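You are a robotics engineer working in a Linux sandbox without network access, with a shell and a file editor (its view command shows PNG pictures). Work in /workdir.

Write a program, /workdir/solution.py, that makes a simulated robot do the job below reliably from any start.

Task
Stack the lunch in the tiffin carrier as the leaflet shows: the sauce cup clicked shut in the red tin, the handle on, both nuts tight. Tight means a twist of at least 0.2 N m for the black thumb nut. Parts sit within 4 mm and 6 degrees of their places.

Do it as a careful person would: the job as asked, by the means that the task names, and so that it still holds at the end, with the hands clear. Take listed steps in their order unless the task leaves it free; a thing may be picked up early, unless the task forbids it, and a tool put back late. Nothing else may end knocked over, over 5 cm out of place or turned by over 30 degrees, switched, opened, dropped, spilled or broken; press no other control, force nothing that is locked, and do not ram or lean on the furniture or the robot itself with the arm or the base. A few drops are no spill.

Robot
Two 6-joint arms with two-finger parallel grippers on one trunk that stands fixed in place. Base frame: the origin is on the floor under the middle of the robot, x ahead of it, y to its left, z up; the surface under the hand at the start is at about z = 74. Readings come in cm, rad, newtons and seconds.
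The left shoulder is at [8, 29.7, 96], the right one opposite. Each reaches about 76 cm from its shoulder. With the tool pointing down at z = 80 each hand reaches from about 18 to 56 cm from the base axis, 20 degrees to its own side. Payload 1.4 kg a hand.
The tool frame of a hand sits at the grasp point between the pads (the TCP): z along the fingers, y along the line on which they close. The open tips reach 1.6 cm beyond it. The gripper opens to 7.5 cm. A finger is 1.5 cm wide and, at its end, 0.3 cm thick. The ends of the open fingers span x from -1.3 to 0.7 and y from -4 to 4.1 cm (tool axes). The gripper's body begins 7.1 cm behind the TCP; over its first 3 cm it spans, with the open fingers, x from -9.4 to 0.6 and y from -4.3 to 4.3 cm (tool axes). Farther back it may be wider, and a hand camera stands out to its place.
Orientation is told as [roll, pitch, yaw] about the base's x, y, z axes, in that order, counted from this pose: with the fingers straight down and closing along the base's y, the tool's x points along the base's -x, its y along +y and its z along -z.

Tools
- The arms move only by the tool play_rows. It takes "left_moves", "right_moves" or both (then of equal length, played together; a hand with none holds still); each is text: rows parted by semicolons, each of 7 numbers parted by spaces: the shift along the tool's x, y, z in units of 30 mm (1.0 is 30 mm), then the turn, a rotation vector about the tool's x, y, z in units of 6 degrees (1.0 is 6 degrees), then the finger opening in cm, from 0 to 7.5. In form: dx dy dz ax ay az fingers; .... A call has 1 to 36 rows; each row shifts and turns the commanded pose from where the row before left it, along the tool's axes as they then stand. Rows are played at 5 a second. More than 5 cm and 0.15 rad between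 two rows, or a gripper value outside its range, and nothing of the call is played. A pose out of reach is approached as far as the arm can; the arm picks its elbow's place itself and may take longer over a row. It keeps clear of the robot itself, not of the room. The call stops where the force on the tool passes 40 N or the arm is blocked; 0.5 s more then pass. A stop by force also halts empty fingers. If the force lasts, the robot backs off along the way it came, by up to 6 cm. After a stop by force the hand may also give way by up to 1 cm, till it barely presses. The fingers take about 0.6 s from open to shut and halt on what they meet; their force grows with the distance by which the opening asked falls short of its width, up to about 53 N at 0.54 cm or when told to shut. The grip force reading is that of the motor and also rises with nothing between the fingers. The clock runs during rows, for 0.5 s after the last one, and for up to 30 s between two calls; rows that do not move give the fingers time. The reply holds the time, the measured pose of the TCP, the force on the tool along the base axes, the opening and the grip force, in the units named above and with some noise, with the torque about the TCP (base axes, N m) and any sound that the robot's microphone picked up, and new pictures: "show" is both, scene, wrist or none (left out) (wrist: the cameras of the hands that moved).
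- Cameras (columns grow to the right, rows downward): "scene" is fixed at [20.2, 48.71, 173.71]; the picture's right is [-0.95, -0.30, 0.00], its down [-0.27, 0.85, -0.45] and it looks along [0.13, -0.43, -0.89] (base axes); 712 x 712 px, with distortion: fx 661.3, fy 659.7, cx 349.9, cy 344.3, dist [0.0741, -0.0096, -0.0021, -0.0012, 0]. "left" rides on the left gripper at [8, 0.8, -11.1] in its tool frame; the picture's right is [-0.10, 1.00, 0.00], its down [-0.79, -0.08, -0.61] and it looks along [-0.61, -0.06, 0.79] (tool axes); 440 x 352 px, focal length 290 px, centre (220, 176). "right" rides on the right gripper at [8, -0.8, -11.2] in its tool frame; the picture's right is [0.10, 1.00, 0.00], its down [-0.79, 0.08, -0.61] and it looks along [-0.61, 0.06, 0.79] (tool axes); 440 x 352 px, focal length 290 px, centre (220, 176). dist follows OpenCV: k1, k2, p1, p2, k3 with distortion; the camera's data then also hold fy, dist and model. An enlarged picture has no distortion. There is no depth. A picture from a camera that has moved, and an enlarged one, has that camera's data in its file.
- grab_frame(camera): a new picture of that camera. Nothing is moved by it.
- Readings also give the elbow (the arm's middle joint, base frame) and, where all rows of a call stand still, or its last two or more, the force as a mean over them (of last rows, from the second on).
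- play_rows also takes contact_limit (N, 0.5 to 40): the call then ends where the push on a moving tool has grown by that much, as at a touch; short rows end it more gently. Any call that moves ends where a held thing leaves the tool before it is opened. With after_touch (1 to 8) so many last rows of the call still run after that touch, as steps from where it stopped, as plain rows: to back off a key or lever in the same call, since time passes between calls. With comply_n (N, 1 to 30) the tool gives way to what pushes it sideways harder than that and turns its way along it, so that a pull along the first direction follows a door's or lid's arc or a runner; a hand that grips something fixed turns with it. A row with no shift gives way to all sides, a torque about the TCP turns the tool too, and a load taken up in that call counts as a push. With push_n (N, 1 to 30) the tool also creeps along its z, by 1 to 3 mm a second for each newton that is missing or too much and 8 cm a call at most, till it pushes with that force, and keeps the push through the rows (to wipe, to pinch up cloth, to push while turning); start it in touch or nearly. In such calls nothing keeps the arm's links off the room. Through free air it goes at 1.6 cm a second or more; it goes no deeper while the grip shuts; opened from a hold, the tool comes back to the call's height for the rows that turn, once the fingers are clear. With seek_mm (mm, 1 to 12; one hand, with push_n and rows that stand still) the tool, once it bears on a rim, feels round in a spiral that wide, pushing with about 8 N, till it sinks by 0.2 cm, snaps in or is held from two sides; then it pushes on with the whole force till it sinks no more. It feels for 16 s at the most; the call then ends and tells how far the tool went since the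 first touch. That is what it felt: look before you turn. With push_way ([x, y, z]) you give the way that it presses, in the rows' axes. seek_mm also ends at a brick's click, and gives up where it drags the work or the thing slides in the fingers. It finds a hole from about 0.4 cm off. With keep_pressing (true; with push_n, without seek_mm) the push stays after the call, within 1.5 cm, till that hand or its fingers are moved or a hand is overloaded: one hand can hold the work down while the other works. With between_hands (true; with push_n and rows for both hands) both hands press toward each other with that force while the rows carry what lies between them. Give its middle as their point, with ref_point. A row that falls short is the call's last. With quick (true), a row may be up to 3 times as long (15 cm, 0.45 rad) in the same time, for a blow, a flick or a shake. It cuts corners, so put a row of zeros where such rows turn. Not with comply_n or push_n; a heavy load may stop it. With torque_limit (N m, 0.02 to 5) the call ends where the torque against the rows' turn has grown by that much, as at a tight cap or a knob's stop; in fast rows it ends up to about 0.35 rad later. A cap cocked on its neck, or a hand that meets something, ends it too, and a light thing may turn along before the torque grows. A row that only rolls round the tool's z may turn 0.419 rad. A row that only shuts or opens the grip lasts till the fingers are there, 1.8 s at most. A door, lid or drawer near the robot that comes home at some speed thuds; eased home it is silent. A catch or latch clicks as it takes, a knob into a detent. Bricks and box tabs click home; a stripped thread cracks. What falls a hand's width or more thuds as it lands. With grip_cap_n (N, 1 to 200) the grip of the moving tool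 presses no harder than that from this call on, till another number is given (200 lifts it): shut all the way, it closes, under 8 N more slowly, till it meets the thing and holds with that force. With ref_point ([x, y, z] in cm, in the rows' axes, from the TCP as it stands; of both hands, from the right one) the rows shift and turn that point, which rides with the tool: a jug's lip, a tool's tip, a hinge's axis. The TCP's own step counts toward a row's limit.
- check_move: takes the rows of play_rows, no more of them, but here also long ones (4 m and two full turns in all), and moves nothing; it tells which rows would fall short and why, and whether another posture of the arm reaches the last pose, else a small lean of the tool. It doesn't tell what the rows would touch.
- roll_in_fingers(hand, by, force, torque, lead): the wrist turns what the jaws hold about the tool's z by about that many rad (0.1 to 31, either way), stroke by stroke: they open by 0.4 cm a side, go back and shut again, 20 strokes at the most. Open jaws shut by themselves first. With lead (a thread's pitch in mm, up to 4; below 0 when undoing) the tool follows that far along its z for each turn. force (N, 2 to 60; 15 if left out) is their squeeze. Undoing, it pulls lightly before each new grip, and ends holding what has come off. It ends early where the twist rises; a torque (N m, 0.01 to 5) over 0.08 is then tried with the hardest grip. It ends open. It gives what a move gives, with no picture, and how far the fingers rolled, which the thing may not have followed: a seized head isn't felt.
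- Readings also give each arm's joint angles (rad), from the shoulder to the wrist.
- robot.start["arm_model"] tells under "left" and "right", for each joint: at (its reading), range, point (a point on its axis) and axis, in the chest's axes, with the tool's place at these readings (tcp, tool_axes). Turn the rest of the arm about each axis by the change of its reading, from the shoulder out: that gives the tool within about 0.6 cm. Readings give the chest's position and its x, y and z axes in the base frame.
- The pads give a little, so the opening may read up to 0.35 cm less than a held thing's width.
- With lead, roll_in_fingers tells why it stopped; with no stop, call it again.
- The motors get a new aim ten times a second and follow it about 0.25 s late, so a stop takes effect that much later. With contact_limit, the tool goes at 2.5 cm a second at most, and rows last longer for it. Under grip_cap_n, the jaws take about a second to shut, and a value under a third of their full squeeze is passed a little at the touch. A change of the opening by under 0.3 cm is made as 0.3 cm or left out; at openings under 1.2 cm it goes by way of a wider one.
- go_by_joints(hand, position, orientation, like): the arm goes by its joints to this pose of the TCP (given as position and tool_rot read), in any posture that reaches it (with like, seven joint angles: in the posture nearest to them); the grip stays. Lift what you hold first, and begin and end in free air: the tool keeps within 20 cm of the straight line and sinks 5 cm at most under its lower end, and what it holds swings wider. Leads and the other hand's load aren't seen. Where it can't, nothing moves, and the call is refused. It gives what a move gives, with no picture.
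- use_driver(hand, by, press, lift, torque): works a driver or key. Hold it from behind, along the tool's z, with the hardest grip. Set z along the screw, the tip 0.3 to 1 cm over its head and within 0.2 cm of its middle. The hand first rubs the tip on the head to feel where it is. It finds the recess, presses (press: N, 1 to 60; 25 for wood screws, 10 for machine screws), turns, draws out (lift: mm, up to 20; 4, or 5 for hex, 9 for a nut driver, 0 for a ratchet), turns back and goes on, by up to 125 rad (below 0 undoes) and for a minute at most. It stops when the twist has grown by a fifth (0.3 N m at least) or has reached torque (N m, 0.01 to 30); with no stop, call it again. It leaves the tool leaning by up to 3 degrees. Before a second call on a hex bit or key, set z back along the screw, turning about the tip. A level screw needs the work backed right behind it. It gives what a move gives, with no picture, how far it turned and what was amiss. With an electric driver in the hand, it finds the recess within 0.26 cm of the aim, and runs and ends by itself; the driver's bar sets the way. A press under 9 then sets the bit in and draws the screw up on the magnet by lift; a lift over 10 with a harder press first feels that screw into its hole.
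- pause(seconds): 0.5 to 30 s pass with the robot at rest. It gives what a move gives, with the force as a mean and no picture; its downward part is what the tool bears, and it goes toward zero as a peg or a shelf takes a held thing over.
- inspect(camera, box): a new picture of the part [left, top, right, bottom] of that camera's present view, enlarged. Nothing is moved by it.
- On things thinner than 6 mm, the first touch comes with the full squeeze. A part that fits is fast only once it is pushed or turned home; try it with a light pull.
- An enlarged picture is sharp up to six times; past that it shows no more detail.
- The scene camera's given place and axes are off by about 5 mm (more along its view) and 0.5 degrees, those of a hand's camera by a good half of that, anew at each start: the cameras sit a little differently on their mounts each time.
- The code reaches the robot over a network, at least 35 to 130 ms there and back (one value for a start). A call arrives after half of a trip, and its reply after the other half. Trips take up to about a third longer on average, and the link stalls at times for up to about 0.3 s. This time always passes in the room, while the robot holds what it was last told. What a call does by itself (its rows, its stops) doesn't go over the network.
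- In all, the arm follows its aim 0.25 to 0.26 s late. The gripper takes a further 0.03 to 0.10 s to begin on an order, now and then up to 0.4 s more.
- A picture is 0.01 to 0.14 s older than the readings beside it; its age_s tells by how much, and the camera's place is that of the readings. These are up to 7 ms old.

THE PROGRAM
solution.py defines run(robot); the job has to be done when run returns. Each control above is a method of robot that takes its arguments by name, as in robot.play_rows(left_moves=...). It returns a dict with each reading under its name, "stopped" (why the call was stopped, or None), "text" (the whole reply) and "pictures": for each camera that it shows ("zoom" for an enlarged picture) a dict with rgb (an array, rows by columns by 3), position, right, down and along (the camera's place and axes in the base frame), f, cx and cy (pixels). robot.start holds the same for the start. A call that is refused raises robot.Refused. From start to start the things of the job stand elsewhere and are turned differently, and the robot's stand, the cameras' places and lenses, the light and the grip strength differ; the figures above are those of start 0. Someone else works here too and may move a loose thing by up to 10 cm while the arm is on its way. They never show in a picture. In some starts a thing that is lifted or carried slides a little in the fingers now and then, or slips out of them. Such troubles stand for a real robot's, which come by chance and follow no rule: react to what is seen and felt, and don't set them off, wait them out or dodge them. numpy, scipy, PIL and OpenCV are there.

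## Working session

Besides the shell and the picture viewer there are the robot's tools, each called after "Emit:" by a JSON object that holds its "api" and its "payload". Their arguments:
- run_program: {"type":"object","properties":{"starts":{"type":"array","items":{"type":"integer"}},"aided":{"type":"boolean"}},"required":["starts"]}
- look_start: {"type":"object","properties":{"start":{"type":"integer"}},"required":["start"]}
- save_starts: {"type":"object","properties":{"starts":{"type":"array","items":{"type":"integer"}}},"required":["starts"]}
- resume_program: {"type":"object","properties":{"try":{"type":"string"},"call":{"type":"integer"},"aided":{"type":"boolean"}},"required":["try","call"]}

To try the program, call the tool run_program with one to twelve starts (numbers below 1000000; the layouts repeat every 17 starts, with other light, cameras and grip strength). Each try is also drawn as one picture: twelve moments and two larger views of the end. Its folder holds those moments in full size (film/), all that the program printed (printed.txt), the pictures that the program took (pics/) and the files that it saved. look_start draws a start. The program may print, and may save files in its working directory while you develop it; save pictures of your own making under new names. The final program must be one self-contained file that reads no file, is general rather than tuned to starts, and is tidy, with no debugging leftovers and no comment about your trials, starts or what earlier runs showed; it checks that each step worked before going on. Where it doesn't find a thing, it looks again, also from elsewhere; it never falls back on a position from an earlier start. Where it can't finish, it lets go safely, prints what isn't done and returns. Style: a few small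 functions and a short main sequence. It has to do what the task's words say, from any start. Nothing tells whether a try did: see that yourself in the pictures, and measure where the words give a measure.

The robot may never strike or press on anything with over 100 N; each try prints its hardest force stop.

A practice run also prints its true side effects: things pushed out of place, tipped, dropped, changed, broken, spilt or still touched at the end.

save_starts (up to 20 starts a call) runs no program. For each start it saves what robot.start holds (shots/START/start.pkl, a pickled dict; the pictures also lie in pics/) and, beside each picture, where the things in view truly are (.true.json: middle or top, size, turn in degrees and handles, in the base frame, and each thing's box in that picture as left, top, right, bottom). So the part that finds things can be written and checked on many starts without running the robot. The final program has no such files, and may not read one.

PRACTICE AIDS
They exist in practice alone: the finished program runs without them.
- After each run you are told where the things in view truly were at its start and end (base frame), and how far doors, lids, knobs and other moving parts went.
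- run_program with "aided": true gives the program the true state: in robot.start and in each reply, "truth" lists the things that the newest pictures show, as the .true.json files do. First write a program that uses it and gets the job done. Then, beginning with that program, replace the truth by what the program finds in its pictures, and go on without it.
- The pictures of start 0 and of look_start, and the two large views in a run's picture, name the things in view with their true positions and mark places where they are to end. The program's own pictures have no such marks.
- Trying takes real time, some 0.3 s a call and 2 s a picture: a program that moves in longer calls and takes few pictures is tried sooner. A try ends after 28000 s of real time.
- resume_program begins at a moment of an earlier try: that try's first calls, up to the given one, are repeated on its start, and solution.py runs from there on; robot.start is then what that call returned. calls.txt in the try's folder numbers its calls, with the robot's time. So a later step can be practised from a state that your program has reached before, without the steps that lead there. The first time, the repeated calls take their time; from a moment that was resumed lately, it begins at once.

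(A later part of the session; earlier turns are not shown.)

```bash
cd /workdir; cat src/p1*.py src/p2*.py
```

```text
"""Stacks the lunch in the tiffin carrier. Lengths are in cm, angles in rad, forces in N.

Wire models of the things are fitted to the hand cameras' pictures. A Kalman filter folds the fits
into one estimate of where the things are and how far the arms' readings are off.
"""
import itertools
from collections import namedtuple

import cv2
import numpy as np
from scipy.optimize import linprog
from scipy.spatial import ConvexHull
from scipy.spatial.transform import Rotation

TABLE = 74.0
TRAY_FLOOR, TRAY_RIM, TRAY_HALF = 0.4, 1.4, 14.5
ROD, ROD_TOP = 7.0, 19.2
TRAYS = ('grey tray', 'brown tray')
RODS = ('first rod', 'second rod')
NUTS = ('first nut', 'second nut')
FALLEN = 'fallen handle'
DEG = np.pi / 180

Grip = namedtuple('Grip', 'width opening tips force')
Seat = namedtuple('Seat', 'base height stations marks')


class Trouble(Exception):
    """A step did not work."""


# ---------------------------------------------------------------- poses and kinematics

def pose(place=(0, 0, 0), turn=(0, 0, 0)):
    T = np.eye(4)
    T[:3, :3], T[:3, 3] = cv2.Rodrigues(np.array(turn, float))[0], place
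    return T


def inv(T):
    return np.linalg.inv(T)


def twist(T):
    return np.r_[T[:3, 3], Rotation.from_matrix(T[:3, :3]).as_rotvec()]


def apply(T, X):
    return np.asarray(X, float) @ T[:3, :3].T + T[:3, 3]


def wrap(angle):
    return (angle + np.pi) % (2 * np.pi) - np.pi


def level(x, y, z, yaw=0.0):
    return pose((x, y, z), (0, 0, yaw))


def yaw_of(T):
    return np.arctan2(T[1, 0], T[0, 0])


def raised(T, height):
    return pose((0, 0, height)) @ T


def swing(angle, height=7.4):
    """A turn about a level axis along x; by default that of the handle's grip."""
    return pose((0, 0, height), (angle, 0, 0)) @ pose((0, 0, -height))


def gap(A, B):
    """The distance and the angle between two poses."""
    d = twist(inv(A) @ B)
    return np.linalg.norm(d[:3]), np.linalg.norm(d[3:])


DOWN = pose(turn=(0, np.pi, 0))


def tool_pose(place, yaw=0.0, tilt=0.0, lean=0.0):
    """Fingers down; a tilt above 0 points them away from the camera's side."""
    return level(*place, yaw) @ pose(turn=(0, -tilt, 0)) @ pose(turn=(lean, 0, 0)) @ DOWN


UPPER_ARM, FOREARM, BEND = 26.4, np.hypot(6, 24.5), np.arctan2(6, 24.5)
TOOL = pose((4.4, 0, 16.63))
LIMITS = np.array([[-1.9, 1.9], [-1.53, 2.06], [BEND, 3.05], [-1.53, 1.53], [-1.53, 1.53], [-2.06, 2.06]])


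def links(q):
    """The poses of upper arm, forearm, wrist and tool in the arm's own base frame."""
    upper = level(0, 0, 0, q[0]) @ pose((2, 0, 0), (0, q[1], 0))
    fore = upper @ pose((0, 0, UPPER_ARM), (0, q[2], 0))
    wrist = fore @ pose((-6, 0, 24.5), (0, q[3], 0))
    return upper, fore, wrist, wrist @ pose((0, 0, 7.4), (q[4], 0, 0)) @ level(0, 0, 0, q[5]) @ TOOL


def joints(T):
    """The joint angles for a tool pose in the arm's own base frame; out of reach, the elbow is straight."""
    x, y, z = apply(T, -TOOL[:3, 3])
    heading = np.arctan2(y, x)
    R = level(0, 0, 0, -heading)[:3, :3] @ T[:3, :3]
    pitch = np.arctan2(R[0, 2], R[2, 2]) % (2 * np.pi)
    out, up = np.hypot(x, y) - 2 - 7.4 * np.sin(pitch), z - 7.4 * np.cos(pitch)
    elbow = np.arccos(np.clip((out ** 2 + up ** 2 - UPPER_ARM ** 2 - FOREARM ** 2) / (2 * UPPER_ARM * FOREARM), -1, 1))
    shoulder = np.arctan2(out, up) - np.arctan2(FOREARM * np.sin(elbow), UPPER_ARM + FOREARM * np.cos(elbow))
    return np.array([heading, shoulder, elbow + BEND, pitch - shoulder - elbow - BEND,
                     -np.arcsin(np.clip(R[1, 2], -1, 1)), np.arctan2(R[1, 0], R[1, 1])])


def joint_room(q):
    """How far the joints are from their limits; a nearly straight elbow counts as a limit."""
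    return np.min(np.minimum(q - LIMITS[:, 0], LIMITS[:, 1] - q) - [0, 0, 0.2, 0, 0, 0])


# ---------------------------------------------------------------- models of the things and of the robot
# An edge is a function of the eye's place and a spacing. It gives points, their tangents, the outward
# direction, a sign (1: brighter outside, -1: darker outside, 0: either) and a weight.

def ring(z, r, x=0.0, side=0, sign=0, span=1.45, keep=None, weight=1.0):
    """A level circle; side 1 is its half toward the eye, -1 its far half."""
    def sample(eye, step):
        half = span if side else np.pi
        n = max(int(2 * half * r / step), 10)
        a = np.arctan2(eye[1], eye[0] - x) + np.pi * (side < 0) + half * (2 * (np.arange(n) + 0.5) / n - 1)
        if keep:
            a = a[keep(r * np.cos(a) + x, r * np.sin(a))]
        out = np.c_[np.cos(a), np.sin(a), 0 * a]
        return out * r + [x, 0, z], np.c_[-out[:, 1], out[:, 0], 0 * a], out, sign, weight
    return sample


def line(a, b, weight=1.0):
    a, b = np.array(a, float), np.array(b, float)

    def sample(eye, step):
        n = max(int(np.linalg.norm(b - a) / step), 3)
        along = np.tile((b - a) / np.linalg.norm(b - a), (n, 1))
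        return a + np.outer((np.arange(n) + 0.5) / n, b - a), along, along, 0, weight
    return sample


def outline(a, b, r, sign=0, weight=1.0):
    """The two sides of a cylinder with the axis a-b, as they show from the eye."""
    def sample(eye, step):
        X, along = line(a, b)(eye, step)[:2]
        toward = eye - a - along[0] * ((eye - a) @ along[0])
        c = min(r / np.linalg.norm(toward), 1.0)
        toward /= np.linalg.norm(toward)
        out = np.repeat([c * toward + s * np.sqrt(1 - c * c) * np.cross(along[0], toward) for s in (1, -1)], len(X), 0)
        return np.vstack([X, X]) + r * out, np.vstack([along, along]), out, sign, weight * (c < 1)
    return sample


def wall(z0, z1, r, x=0.0, **options):
    return outline([x, 0, z0], [x, 0, z1], r, **options)


def spread(a, b, step):
    return np.linspace(a, b, int(np.linalg.norm(np.subtract(b, a)) / step) + 2)


def ball_round(points):
    middle = (points.min(0) + points.max(0)) / 2
    return middle, np.linalg.norm(points - middle, axis=1).max() + 0.5


class Tube:
    """An upright cylinder, hollow if it has an inner radius."""

    def __init__(self, z0, z1, outer, inner=-1.0, x=0.0):
        self.z, self.outer, self.inner, self.x = np.array([z0, z1]), outer, inner, x
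        circles = [(z, outer) for z in spread(z0, z1, 0.8)] + [(z1, r) for r in spread(max(inner, 0), outer, 0.8)]
        self.points = np.vstack([ring(z, r, x)(np.ones(3), 0.5)[0] for z, r in circles])

    def hides(self, X, eye):
        d = eye - X
        t = np.sort(((self.z + [0.03, -0.03])[:, None] - X[:, 2]) / (d[:, 2] + 1e-9), 0).clip(0, 1)
        p, d = X[:, :2] - [self.x, 0], d[:, :2]
        nearest = np.clip(-(p * d).sum(1) / ((d * d).sum(1) + 1e-9), *t)
        first, last, least = (np.linalg.norm(p + d * s[:, None], axis=1) for s in (*t, nearest))
        return (t[1] > t[0]) & (least < self.outer - 0.03) & (np.maximum(first, last) > self.inner + 0.03)


class Block:
    """The convex hull of some corners; its shadow in a picture is taken wider by the halo."""

    def __init__(self, corners, halo=-0.03, step=0.5):
        hull = ConvexHull(corners)
        self.planes, self.halo = np.unique(hull.equations.round(5), axis=0), halo
        sides = {tuple(sorted(pair)) for face in hull.simplices for pair in itertools.combinations(face, 2)}
        self.points = np.vstack([spread(hull.points[a], hull.points[b], step) for a, b in sides])
        self.middle, self.size = ball_round(self.points)

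    def heights(self, X):
        return X @ self.planes[:, :3].T + self.planes[:, 3]

    def hides(self, X, eye):
        a, b = self.heights(X) - self.halo, self.heights(eye) - self.halo
        t = a / (a - b + 1e-12)
        return np.where(a > 0, np.where(b > 0, 2, t), 0).max(1) < np.where((b > 0) & (a <= 0), t, 1).min(1)


def box(x, y, z, **options):
    return Block(list(itertools.product(x, y, z)), **options)


class Shape:
    """Edges to fit, solids that hide and obstruct, and painted lines as (edge, colour).

    The period is the turn after which it looks the same (0: round), and the error is that of its measures.
    A fit counts if more than the given share of its edges is found.
    """

    def __init__(self, edges, solids, paint, period=0.0, error=0.02, share=0.6):
        self.edges, self.solids, self.paint, self.period, self.error, self.share = edges, solids, paint, period, error, share
        self.points = np.vstack([solid.points for solid in solids])
        self.middle, self.size = ball_round(self.points)
        self.radius, self.height = np.hypot(*self.points.T[:2]).max(), self.points[:, 2].max()

    def hides(self, X, eye):
        return np.any([solid.hides(X, eye) for solid in self.solids], 0)

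    def sample(self, edges, eye, step):
        parts = [edge(eye, step) for edge in edges]
        columns = [np.vstack([p[i] for p in parts]) for i in range(3)]
        columns += [np.concatenate([np.full(len(p[0]), p[i], float) for p in parts]) for i in (3, 4)]
        keep = ~self.hides(columns[0], eye) & (columns[4] > 0)
        return [column[keep] for column in columns]


def tin_shape(colour, filling):
    edges = [ring(5, 5.2, side=1, sign=-1), ring(4.79, 5.2, side=-1, sign=-1), ring(4.79, 5.5, side=1, sign=1),
             ring(5, 5.5, side=-1, sign=1), wall(0.6, 4.6, 5.5), ring(0.42, 5.5, side=1, weight=0.5)]
    solids = [Tube(0.4, 5, 5.5, 5.2), Tube(0, filling, 5.2)]
    for x in (-ROD, ROD):
        free = dict(keep=lambda a, b: np.abs(a) > 6.4)
        edges += [ring(4.66, 0.41, x, weight=2), ring(4.66, 1.15, x, weight=1.5, **free), ring(3.42, 1.15, x, 1, **free)]
        solids += [Tube(3.42, 4.66, 1.15, 0.41, x)]
    return Shape(edges, solids, [(ring(2.8, 5.5, side=1, span=0.8), colour)], np.pi)


def frame_shape():
    free = dict(keep=lambda a, b: np.abs(b) > 1.3)
    edges, solids = [ring(0.58, 5.8, **free), ring(0.03, 5.8, side=1, weight=0.5, **free)], [Tube(0, 0.58, 5.8)]
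    for s in (-1, 1):
        edges += [wall(1.0, ROD_TOP - 0.3, 0.295, s * ROD), ring(ROD_TOP, 0.17, s * ROD, side=-1, span=1.0)]
        edges += [line([s * 8.26, -1.1, 0.56], [s * 8.26, 1.1, 0.56])]
        edges += [line([s * 5.8, y, 0.56], [s * 8.2, y, 0.56]) for y in (-1.2, 1.2)]
        solids += [Tube(0, ROD_TOP - 0.1, 0.3, x=s * ROD), box((s * 5.7, s * 8.26), (-1.2, 1.2), (0, 0.56))]
    return Shape(edges, solids, [(ring(0.6, 4), 'grey')], np.pi)


def handle_shape():
    edges = [outline([-2.1, 0, 7.4], [2.1, 0, 7.4], 0.8)] + [line([-5.9, y, 3.48], [5.9, y, 3.48]) for y in (-0.8, 0.8)]
    grip = [(x, 0.8 * np.cos(a), 7.4 + 0.8 * np.sin(a)) for x in (-2.2, 2.2) for a in np.arange(8) * np.pi / 4]
    solids = [box((-6.2, 6.2), (-0.8, 0.8), (3.05, 3.5)), Block(grip)]
    for s in (-1, 1):
        x = s * ROD
        edges += [ring(3.5, 0.41, x, weight=2), ring(3.5, 1.0, x, keep=lambda a, b: np.abs(a) > 6.3, weight=1.5),
                  wall(0.2, 3.0, 1.0, x), ring(0, 1.0, x, side=1, weight=0.5)]
        solids += [Tube(0, 3.5, 1.0, 0.41, x), Tube(3.5, 7.6, 0.3, x=s * 2.7)]
    return Shape(edges, solids, [(line([-1.7, 0, 8.2], [1.7, 0, 8.2]), 'brown')], np.pi)


ON_SIDE = raised(swing(93 * DEG), 0.8 - 7.4)


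def fallen_handle_shape():
    """The handle on its side, with its grip over the origin."""
    def laid(edge):
        def sample(eye, step):
            X, along, out, sign, weight = edge(apply(inv(ON_SIDE), eye), step)
            return apply(ON_SIDE, X), along @ ON_SIDE[:3, :3].T, out @ ON_SIDE[:3, :3].T, sign, weight
        return sample
    upright = handle_shape()
    edges = upright.edges + [line([-5.9, 0.8, 3], [5.9, 0.8, 3])] + [wall(3.8, 6.6, 0.2, x) for x in (-2.77, 2.77)]
    solids = [Block(apply(ON_SIDE, solid.points), -0.08, 0.4) for solid in upright.solids]
    return Shape(list(map(laid, edges)), solids, [(line([-1.7, 0, 1.6], [1.7, 0, 1.6]), 'brown')], 2 * np.pi)


def open_fingers_shape():
    """The outlines of the wide open fingers as the hand's camera sees them, in the tool's frame."""
    ends = [((0.72, 3.9, 1.3), (0.72, 4.41, -1.5)), ((0.72, 4.76, -2.3), (0.72, 5.68, -4.5)),
            ((-1.16, 3.75, 1.0), (-3.76, 3.75, -3.0)), ((0.72, 3.72, 1.2), (0.72, 3.87, 1.2))]
    return Shape([line(*np.multiply(pair, (1, s, 1))) for pair in ends for s in (-1, 1)],
                 [box((-0.1, 0.1), (-6, 6), (-4.5, 1.6), halo=-9)], [])


def tray_shape(colour):
    edges, solids = [], []
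    for k in range(4):
        T = level(0, 0, 0, k * np.pi / 2)
        edges += [line(*apply(T, [(14.42, y, 1.35) for y in (-12.5, 12.5)]))]
        solids += [Block(apply(T, list(itertools.product((14.2, 14.5), (-14.5, 14.5), (0, TRAY_RIM)))), -0.1, 0.6)]
    return Shape(edges, solids, [(ring(TRAY_FLOOR, 12), colour)], np.pi / 2, 0.15)


NUT = Shape([ring(1.7, 1.1, side=-1, sign=1, span=0.9), wall(0.1, 1.3, 1.3, sign=1), ring(0.03, 1.3, side=1, sign=1)],
            [Tube(0, 1.4, 1.3), Tube(0, 1.7, 1.1)], [(ring(1.7, 0.7), 'black')], share=0.48)
ROD_END = Shape([wall(-3, -0.3, 0.295), ring(0, 0.17, side=-1, span=1.0)], [Tube(-3, -0.1, 0.1)], [])
SHAPES = {
    'yellow tin': tin_shape('yellow', 2.8),
    'red tin': tin_shape('red', 0.6),
    'green tin': tin_shape('green', 2.8),
    'lid': Shape([ring(0.88, 5.67, sign=-1), wall(1.5, 2.8, 1.51, sign=1), ring(2.87, 1.51, side=-1, sign=1),
                  ring(1.46, 1.48, side=1, sign=1)], [Tube(0, 0.88, 5.65), Tube(0.88, 2.87, 1.5)],
                 [(ring(1.0, 4.2), 'cream'), (ring(2.9, 0.8), 'black')], error=0.04),
    'frame': frame_shape(),
    'grey tray': tray_shape('grey'),
    'brown tray': tray_shape('brown'),
    'handle': handle_shape(),
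    FALLEN: fallen_handle_shape(),
    'cap': Shape([ring(1.03, 2.38, side=-1), wall(0.1, 0.95, 2.4), ring(0.03, 2.4, side=1)], [Tube(0, 1.0, 2.38)],
                 [(ring(1.1, 1.5), 'blue')]),
    'cup': Shape([ring(2.8, 2.03, side=-1, sign=-1), ring(2.8, 1.84, side=1, sign=1), wall(0.3, 2.6, 2.05, sign=-1),
                  ring(0.08, 2.03, side=1, sign=-1)], [Tube(0, 2.8, 2.03, 1.84), Tube(0, 1.9, 2)],
                 [(ring(2.4, 0.6), 'sauce')], share=0.48),
    'first nut': NUT,
    'second nut': NUT,
    'first rod': ROD_END,
    'second rod': ROD_END,
    'left': open_fingers_shape(),
    'right': open_fingers_shape(),
}

PLATFORM, PEDESTAL = (17.0, 86.5), (11.0, 104.0)  # front and top of the robot's platform; radius and top of an arm's foot
ROBOT_PART = dict(halo=0.3, step=1.5)
FINGERS = [Block([(x, s * y, z) for z, xs, ys in ((1.6, (-0.75, 0.7), (0, 0.3)), (-2, (-3.7, 0.7), (0, 0.9)),
                                                  (-6.6, (-9.4, 0.7), (0, 2.4))) for x in xs for y in ys], **ROBOT_PART)
           for s in (-1, 1)]
HAND = [box((-9.5, 1.1), (-4.8, 4.8), (-11, -6.6), **ROBOT_PART), box((-7.5, -1.3), (-3.1, 3.1), (-20, -11), **ROBOT_PART)]
CAMERA = box((0, 10.8), (-2.2, 2.2), (-13.8, -10.4), **ROBOT_PART)
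ARM = [box((-4.5, 4.5), (-8.5, 8.5), (0, 33), **ROBOT_PART), box((-10, -1), (-4, 4), (-4, 28), **ROBOT_PART),
       box((-9.5, 3.5), (-3.6, 3.6), (-3.5, 11), **ROBOT_PART)]
```

```bash
cd /workdir; cat src/p3*.py src/p4*.py
```

```text
# ---------------------------------------------------------------- fitting a model to a picture
# Poses are given in the camera's frame here.

COLOURS = {  # ranges of hue (degrees), saturation, and brightness relative to the table's
    'yellow': ((32, 65), (0.5, 1), (0.2, 9)),
    'green': ((110, 180), (0.3, 1), (0.1, 9)),
    'red': ((-20, 13), (0.6, 1), (0.15, 9)),
    'blue': ((195, 240), (0.4, 1), (0.3, 9)),
    'cream': ((25, 70), (0.15, 0.55), (0.7, 9)),
    'brown': ((0, 32), (0.35, 0.9), (0.2, 9)),
    'sauce': ((-30, 45), (0.1, 0.9), (0.1, 0.75)),
    'grey': ((-60, 300), (0, 0.3), (0.25, 9)),
    'black': ((-60, 300), (0, 1), (0, 0.45)),
}
DIRECTIONS = 8
RANDOM = np.random.default_rng(0)


def lookup(image, u):
    u = u.astype(np.float32)
    return cv2.remap(image, u[..., 0], u[..., 1], cv2.INTER_LINEAR, borderMode=cv2.BORDER_REPLICATE)


class View:
    """One picture, with the bodies (solid or shape, pose) that may hide things in it."""

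    def __init__(self, picture):
        self.rgb, self.f = picture['rgb'], picture['f']
        self.centre = np.array([picture['cx'], picture['cy']]) - 0.5
        self.size = np.array(self.rgb.shape[1::-1])
        self.image = cv2.GaussianBlur(np.sqrt(self.rgb.astype(np.float32) + 10), (0, 0), 0.7)
        self.hsv = cv2.cvtColor(self.image ** 2 - 9.9, cv2.COLOR_RGB2HSV)
        self.hsv[..., 0] = (self.hsv[..., 0] + 60) % 360 - 60
        self.hsv[..., 2] /= np.percentile(self.hsv[..., 2], 85)
        self.bodies, self.maps = [], {}

    def project(self, X):
        return X[..., :2] / np.maximum(X[..., 2:], 0.5) * self.f + self.centre

    def inside(self, u):
        return ((u > 3) & (u < self.size - 4)).all(-1)

    def samples(self, shape, T, edges, spacing):
        """Points on those edges of a shape that face the camera: place in the shape, pixel, normal, sign, weight."""
        step = max(spacing * np.linalg.norm(apply(T, shape.middle)) / self.f, 0.06)
        X, along, out, sign, weight = shape.sample(edges, inv(T)[:3, 3], step)
        u = self.project(apply(T, X))
        tangent = self.project(apply(T, X + 0.01 * along)) - u
        normal = tangent[:, ::-1] * [1, -1] / (np.linalg.norm(tangent, axis=1)[:, None] + 1e-9)
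        return X, u, normal, sign * np.sign(((self.project(apply(T, X + 0.01 * out)) - u) * normal).sum(1)), weight

    def points(self, shape, expected, x=np.zeros(6), spacing=4):
        """The samples in sight after a twist x from the expected pose, and their share.

        What hides them is judged at the expected distance.
        """
        T = expected @ pose(x[:3], x[3:])
        samples = self.samples(shape, T, shape.edges, spacing)
        scale = np.linalg.norm(expected[:3, 3]) / np.linalg.norm(T[:3, 3])
        keep = self.inside(samples[1]) & in_sight(scale * apply(T, samples[0]), self.bodies)
        return [column[keep] for column in samples] + [samples[4] @ keep / samples[4].sum()]

    def motion(self, T, X):
        """How the pixels of the points move with a small twist of the shape: points by 2 by 6."""
        moves = [np.broadcast_to(e, X.shape) for e in np.eye(3)] + [np.cross(e, X) for e in np.eye(3)]
        u = self.project(apply(T, X))
        return np.stack([self.project(apply(T, X + 1e-4 * move)) - u for move in moves], -1) / 1e-4

    def edge_maps(self, slack):
        """For each direction, how clearly an edge of that direction runs within the slack of each pixel."""
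        if slack not in self.maps:
            dx, dy = (cv2.Sobel(self.image, cv2.CV_32F, *order) / 8 for order in ((1, 0), (0, 1)))
            tensor = ((dx + 1j * dy) ** 2).sum(2)
            strength = np.abs(tensor) / (np.abs(tensor) + 0.06)
            disc = cv2.getStructuringElement(cv2.MORPH_ELLIPSE, (2 * slack - 1,) * 2)
            maps = [strength * np.cos(np.angle(tensor) / 2 - k * np.pi / DIRECTIONS) ** 8 for k in range(DIRECTIONS)]
            maps = np.array([cv2.GaussianBlur(cv2.dilate(m, disc), (0, 0), 0.6 * slack) for m in maps])
            self.maps[slack] = np.pad(maps - 0.7 * np.roll(maps, DIRECTIONS // 2, 0), ((0, 0), (1, 1), (1, 1)))
        return self.maps[slack]

    def edge_score(self, u, normal, weight, slack):
        """How well each set of pixels lies on edges."""
        k = np.round(np.arctan2(normal[:, 1], normal[:, 0]) / np.pi * DIRECTIONS).astype(int) % DIRECTIONS
        u = (u + 1.5).astype(int).clip(0, self.size + 1)
        return self.edge_maps(slack)[k, u[..., 1], u[..., 0]] @ weight / weight.sum()

    def paint_score(self, shape, T, moves=np.zeros((1, 3))):
        """For each shift of the shape, the share of the shape's painted points that show their colour."""
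        score = np.ones(len(moves))
        for edge, colour in shape.paint:
            X = self.samples(shape, T, [edge], 10)[0]
            if len(X) < 3:
                return 0 * score
            seen = lookup(self.hsv, self.project(apply(T, X + moves[:, None])))
            low, high = np.array(COLOURS[colour]).T
            score = np.minimum(score, ((seen >= low) & (seen <= high)).all(-1).mean(1))
        return score

    def nearest_edges(self, u, normal, sign, reach):
        """For each point the offset of the likeliest edge along its normal, and that edge's strength."""
        d = np.arange(-np.ceil(reach) - 1, np.ceil(reach) + 1.1, 0.5)
        across = u[:, None] + normal[:, None] * d[:, None]
        profile = np.mean([lookup(self.image, across + k * normal[:, None, ::-1] * [1, -1]) for k in range(-2, 3)], 0)
        rise = profile[:, 2:] - profile[:, :-2]
        strength = np.linalg.norm(rise, axis=2) * np.where(rise.sum(2) * sign[:, None] < 0, 0.15, 1)
        before, at, after, d = strength[:, :-2], strength[:, 1:-1], strength[:, 2:], d[2:-2]
        peaks = at * ((at >= before) & (at >= after))
        best = np.arange(len(u)), (np.sqrt(peaks) * np.exp(-(d / reach) ** 2)).argmax(1)
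        between = 0.25 * np.clip((before - after) / (before - 2 * at + after - 1e-9), -1, 1)
        return d[best[1]] + between[best], peaks[best]

    def guess(self, shape, T, S):
        """The best of many twists drawn from the covariance S, narrowed down step by step."""
        root, x = np.linalg.cholesky(S), np.zeros(6)
        J = self.motion(T, self.points(shape, T)[0]) @ root
        if len(J) < 8:
            return x
        sway, axes = np.linalg.eigh(np.einsum('nik,nil->kl', J, J) / len(J))
        sway, width = np.sqrt(sway.clip(1e-9)), 1.2
        for slack, count in ((8, 12000), (4, 6000), (2, 3000)):
            if sway.max() > 1.5 * slack or slack == 2:
                at = T @ pose(*(root @ x).reshape(2, 3))
                X, u, normal, _, weight, _ = self.points(shape, T, root @ x, spacing=6)
                if len(X) < 8:
                    break
                moves = RANDOM.normal(size=(count, 6)) * width @ axes.T
                moves[0] = 0
                score = self.edge_score(u + np.tensordot(moves @ root.T, self.motion(at, X), (1, 2)), normal, weight, slack)
                x = x + moves[np.argmax(score - 0.01 * ((x + moves) ** 2).sum(1))]
                width = np.minimum(1.0, slack / sway)
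        return root @ x

    def fit(self, shape, T, S):
        """Fits the shape near T. Gives the twist, its covariance, the share of points on edges and the share in sight."""
        x, prior = self.guess(shape, T, S), np.linalg.inv(S)
        blur = np.hypot(0.5, 0.025 * self.f / np.linalg.norm(T[:3, 3]))
        for reach in blur * np.array([6, 5, 4, 3, 3]):
            at = T @ pose(x[:3], x[3:])
            X, u, normal, sign, weight, share = self.points(shape, T, x)
            if len(X) < 12:
                return x, S, 0.0, 0.0
            offset, strength = self.nearest_edges(u, normal, sign, reach)
            J = np.einsum('ni,nik->nk', normal, self.motion(at, X))
            offset, trust = offset + J @ x, weight * np.minimum(strength / 0.4, 1) * min(1, 40 / len(X)) / blur ** 2
            for _ in range(5):
                w = trust / (1 + ((offset - J @ x) / (0.25 * reach)) ** 2)
                covariance = np.linalg.inv(prior + J.T @ (J * w[:, None]))
                x = covariance @ J.T @ (w * offset)
        hits = (np.abs(offset - J @ x) < 1.5 * blur) * np.clip(strength / 0.15 - 0.6, 0, 1)
        telling = [hits @ w / w.sum() for w in (weight, 1.0 * (weight > 1)) if w.sum() > 11]
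        return x, covariance, min(telling[0], telling[-1] + 0.2) if telling else 0.0, share

    def candidates(self, shape, T, reach):
        """Rough poses of a shape that rests within reach of T, the likeliest first."""
        tile, found = min(reach, 5.0), []
        step = min(0.5, reach / 6)
        grid = np.array([(x, y, 0) for x in spread(-tile, tile, step) for y in spread(-tile, tile, step)])
        for x, y in itertools.product(np.arange(tile - reach, reach, 2 * tile), repeat=2):
            middle = T @ pose((x, y, 0))
            tops = apply(middle, grid + (0, 0, min(0.8 * shape.height, 4.5)))
            places = grid[self.inside(self.project(tops)) & in_sight(tops, self.bodies if shape.radius < 6 else ())]
            slack = int(np.clip(1.5 + 0.5 * step * self.f / np.linalg.norm(middle[:3, 3]), 3, 6))
            here = []
            for yaw in np.arange(0, shape.period or 0.01, 0.08) if len(places) else ():
                at, moves = middle @ level(0, 0, 0, yaw), places @ level(0, 0, 0, yaw)[:3, :3]
                moves = moves[self.paint_score(shape, at, moves) > 0.5]
                if len(moves):
                    X, _, normal, _, weight = self.samples(shape, at, shape.edges, 8)
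                    score = self.edge_score(self.project(apply(at, X + moves[:, None])), normal, weight, slack)
                    here.append((score.max(), at @ pose(moves[score.argmax()])))
            found += sorted(here, key=lambda c: -c[0])[:1]
        return [T for score, T in sorted(found, key=lambda c: -c[0]) if score > 0.1]


def in_sight(X, bodies, eye=np.zeros(3)):
    """Which of the points no body hides from the eye."""
    free = np.ones(len(X), bool)
    rays = (X - eye) / np.linalg.norm(X - eye, axis=1)[:, None]
    for body, T in bodies:
        middle = apply(T, body.middle) - eye
        if (middle @ middle - (rays @ middle) ** 2 < body.size ** 2).any():
            back = inv(T)
            free &= ~body.hides(apply(back, X), apply(back, eye))
    return free


# ---------------------------------------------------------------- what is known about the scene

RESTING = np.array([0.3, 0.3, 0.02, 0.002, 0.002, 0.04])
FOUND = np.array([0.6, 0.6, 0.05, 0.002, 0.002, 0.08])
ASKEW = np.array([0.6, 0.6, 0.5, 0.07, 0.07, 0.08])
HELD = np.array([0.25, 0.25, 0.2, 0.03, 0.03, 0.04])
CREPT = np.array([0.02, 0.02, 0.08, 0.003, 0.003, 0.003])
SLID = np.array([0.3, 0.3, 0.6, 0.05, 0.05, 0.08])
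SEATED = np.array([0.1, 0.1, 0.05, 0.004, 0.004, 0.012])
RIGID = np.array([0.01, 0.01, 0.01, 0.001, 0.001, 0.001])


def borne_out(verdicts):
    """Whether some things were seen where they should be, and no more were missed than seen."""
    verdicts = list(verdicts)
    return verdicts.count(True) >= max(verdicts.count(False), 1)


class Filter:
    """A Gaussian estimate of named groups of small errors."""

    def __init__(self):
        self.mean, self.cov, self.groups = np.zeros(0), np.zeros((0, 0)), {}

    def __getitem__(self, name):
        return self.mean[self.groups[name]]

    def renew(self, name, sigma, kept=0.0):
        """Forgets a group, all but the kept share of it."""
        if name not in self.groups:
            self.groups[name] = len(self.mean) + np.arange(len(sigma))
            self.mean, self.cov = np.pad(self.mean, (0, len(sigma))), np.pad(self.cov, (0, len(sigma)))
        i, scale = self.groups[name], np.ones(len(self.mean))
        scale[i] = kept
        self.mean *= scale
        self.cov *= np.outer(scale, scale)
        self.loosen(name, sigma * np.sqrt(1 - np.square(kept)))

    def loosen(self, name, sigma):
        self.cov[self.groups[name], self.groups[name]] += np.square(sigma)

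    def jacobian(self, predict, names):
        """The pose that predict gives, and how it twists with the errors of the named groups."""
        T, J = predict(), np.zeros((6, len(self.mean)))
        for i in np.concatenate([self.groups[name] for name in set(names)]):
            self.mean[i] += 1e-5
            D = inv(T) @ predict()
            self.mean[i] -= 1e-5
            J[:, i] = np.r_[D[:3, 3], D[2, 1], D[0, 2], D[1, 0]] / 1e-5
        return T, J

    def update(self, J, before, x, after):
        """Takes in that a twist with the covariance before was fitted as x, with the covariance after."""
        gain = self.cov @ J.T @ np.linalg.inv(before)
        self.mean += gain @ x
        self.cov += gain @ (after - before) @ gain.T
        self.cov = (self.cov + self.cov.T) / 2


class World:
    """The arms and the things. A thing rests on the table, or rides on an arm or on another thing."""

    def __init__(self, robot):
        self.robot, self.errors, self.things, self.homes = robot, Filter(), {}, {}
        self.pegs, self.clicked = None, False
        self.arms = {side: Arm(self, side) for side in ('left', 'right')}

    def pose(self, name):
        if name in self.arms:
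            return self.arms[name].tool()
        carrier, T = self.things[name]
        T = T @ pose(*self.errors[name].reshape(2, 3))
        return self.pose(carrier) @ T if carrier else T

    def groups(self, name):
        """The groups of errors that a pose depends on."""
        if name in self.arms:
            return self.arms[name].groups
        return [name] + self.groups(self.things[name][0]) if name else []

    def put(self, name, T, sigma, carrier=None):
        self.things[name] = carrier, inv(self.pose(carrier)) @ T if carrier else T
        self.errors.renew(name, sigma)

    def load(self, arm):
        return [name for name, (carrier, _) in self.things.items() if carrier == arm.side]

    def off_trays(self, X):
        """How far each point lies outside the trays; inside one, it is below 0."""
        return np.min([np.abs(apply(inv(self.pose(tray)), X)[..., :2]).max(-1) for tray in TRAYS], 0) - TRAY_HALF

    def floor(self, name, place):
        """The height at which a thing rests at a place."""
        off = set(TRAYS) <= set(self.things) and self.off_trays(place) > 0
        return TABLE if off or name in ('frame', *TRAYS) else TABLE + TRAY_FLOOR

    def landed(self, name, T):
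        """The pose in which a thing dropped at T comes to rest on the table, a tray or its rim: as low as it can."""
        T, X = level(*T[:2, 3], 0, yaw_of(T)), SHAPES[name].points
        off = self.off_trays(apply(T, X))
        ground = TABLE + np.select([off > 0, off > -0.5], [0, TRAY_RIM], TRAY_FLOOR)
        bounds = [(None, None), (-0.3, 0.3), (-0.3, 0.3)]
        z, a, b = linprog([1, *X.mean(0)[:2]], -np.c_[np.ones(len(X)), X[:, :2]], X[:, 2] - ground, bounds=bounds).x
        return T @ pose((0, 0, z), (b, -a, 0))

    def bodies(self, without=()):
        """The shapes of the things and the parts of the arms, with their poses."""
        bodies = [(SHAPES[name], self.pose(name)) for name in self.things if name not in (*without, *RODS)]
        return bodies + [part for side, arm in self.arms.items() if side not in without for part in arm.parts()]

    def expect(self, arm, name):
        """A thing's pose as the arm's camera should see it, the Jacobian, and the covariance."""
        T, J = self.errors.jacobian(lambda: inv(arm.eye()) @ self.pose(name), arm.groups + self.groups(name))
        S = J @ self.errors.cov @ J.T + np.diag(SHAPES[name].error * np.array([0.7] * 3 + [0.1] * 3)) ** 2
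        ray = inv(T)[:3, 3] * SHAPES[name].error / SHAPES[name].radius
        S[:3, :3] += np.outer(ray, ray)
        return T, J, S

    def doubt(self, name, base):
        """How unsure the place of a thing's rim is, sideways, as seen from another thing."""
        _, J = self.errors.jacobian(lambda: inv(self.pose(base)) @ self.pose(name), self.groups(base) + self.groups(name))
        lever = ROD * (SHAPES[name].period > 0)
        return np.sqrt(np.diag(J @ self.errors.cov @ J.T) @ [1, 1, 0, 0, 0, lever ** 2])

    def aim(self, view, arm, name):
        """Tells the view what may hide the thing."""
        back, itself = inv(arm.eye()), 'frame' if name in RODS else name
        view.bodies = [(body, back @ T) for body, T in self.bodies([itself]) if body is not CAMERA]

    def measure(self, view, arm, name):
        """Fits a thing near its expected pose. Gives True if it is there, False if not, None if it is out of sight."""
        self.aim(view, arm, name)
        T, J, S = self.expect(arm, name)
        x, covariance, hits, share = view.fit(SHAPES[name], T, S)
        vague = np.trace(S[:3, :3]) > 1
        if share < (0.5 if vague else 0.15 if name == 'frame' else 0.25):
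            return None
        good = bool(hits > (0.7 if vague else SHAPES[name].share) and x @ np.linalg.solve(S, x) < 30)
        if good:
            self.errors.update(J, S, x, covariance)
        return good

    def sightings(self, view, arm, name, centre, reach, sigma):
        """Where a thing may rest within reach of the centre, as (share of its edges found, pose), the best first."""
        shape, fits = SHAPES[name], []
        self.aim(view, arm, name)
        for T in view.candidates(shape, inv(arm.eye()) @ level(*centre[:2], self.floor(name, centre)), reach)[:6]:
            T = arm.eye() @ T
            flat = level(*T[:2, 3], self.floor(name, T[:3, 3]), yaw_of(T))
            self.put(name, self.landed(name, T) if sigma is ASKEW else flat, sigma)
            T, J, S = self.expect(arm, name)
            x, _, hits, share = view.fit(shape, T, S)
            moved = (self.errors.cov @ J.T @ np.linalg.solve(S, x))[self.errors.groups[name]]
            place = self.pose(name) @ pose(moved[:3], moved[3:])
            del self.things[name]
            taken = any(gap(self.pose(other), place)[0] < 2 for other in self.things if SHAPES[other] is shape)
            if share > 0.5 and not taken and view.paint_score(shape, T @ pose(x[:3], x[3:]))[0] > 0.5:
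                fits.append((hits, place))
        return sorted(fits, key=lambda fit: -fit[0])

    def search(self, view, arm, name, centre, reach, sigma):
        """Looks for a thing within reach of the centre, and takes it in if an enlarged picture bears it out."""
        for hits, T in self.sightings(view, arm, name, centre, reach, sigma)[:3]:
            if hits > 0.5:
                close = arm.picture(apply(T, SHAPES[name].points))
                for hits, T in self.sightings(close, arm, name, T[:3, 3], 0.6, sigma):
                    self.put(name, T, sigma)
                    if hits > 0.7 and self.measure(close, arm, name):
                        return True
                    del self.things[name]
        return False

    def look(self, arm, names, more=()):
        """Measures things in a picture enlarged on the names, and some more. Gives what measure gives, by name.

        A wrong first fit spoils the others, so where several things are missed another one is taken first.
        """
        view = arm.picture(np.vstack([apply(self.pose(name), SHAPES[name].points) for name in names]))

        def rank(name):
            self.aim(view, arm, name)
            return -view.points(SHAPES[name], inv(arm.eye()) @ self.pose(name))[-1] * SHAPES[name].size, name

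        order, before, rounds = sorted({*names, *more}, key=rank), (self.errors.mean, self.errors.cov), []
        for first in range(min(len(order), 3)):
            self.errors.mean, self.errors.cov = map(np.copy, before)
            verdicts = {name: self.measure(view, arm, name) for name in order[first:] + order[:first]}
            rounds.append((list(verdicts.values()).count(False), verdicts, self.errors.mean, self.errors.cov))
            if rounds[-1][0] < 2:
                break
        _, verdicts, self.errors.mean, self.errors.cov = min(rounds, key=lambda outcome: outcome[0])
        return verdicts

    def obstacles(self, arm, without=()):
        """A function that tells how clear of all else the arm is with its load. The leaflet stands behind the trays."""
        other = self.other(arm)
        cloud = np.vstack([apply(T, body.points) for body, T in self.bodies([*without, *self.load(arm), *self.arms])]
                          + [np.empty((0, 3))])
        robot = np.vstack([apply(T, body.points) for body, T in other.parts() + other.planned])
        robot = robot[:0] if other.side in without else robot
        behind = max([apply(self.pose(tray), SHAPES[tray].points)[:, 0].max() + 8 for tray in TRAYS if tray in self.things]
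                     + [60])

        def clearance(q, width, load=()):
            parts = arm.parts(q, width)
            parts += [(body, parts[0][1] @ T) for body, T in load]
            least = 6.0
            for body, T in parts:
                corners = apply(T, body.points)
                low, high = corners.min(0), corners.max(0)
                least = min(least, low[2] - TABLE, behind - high[0], (corners[:, ::2] - PLATFORM).max(1).min())
                if body not in ARM:
                    least = min(least, np.maximum(arm.distance(corners) - PEDESTAL[0], corners[:, 2] - PEDESTAL[1]).min())
                for X, margin in ((cloud, 0), (robot, 2.5)):
                    X = X[((X > low - least - margin) & (X < high + least + margin)).all(1)]
                    if len(X):
                        least = min(least, body.heights(apply(inv(T), X)).max(1).min() - margin)
            return least
        return clearance

    def other(self, arm):
        return self.arms['left' if arm.side == 'right' else 'right']
```

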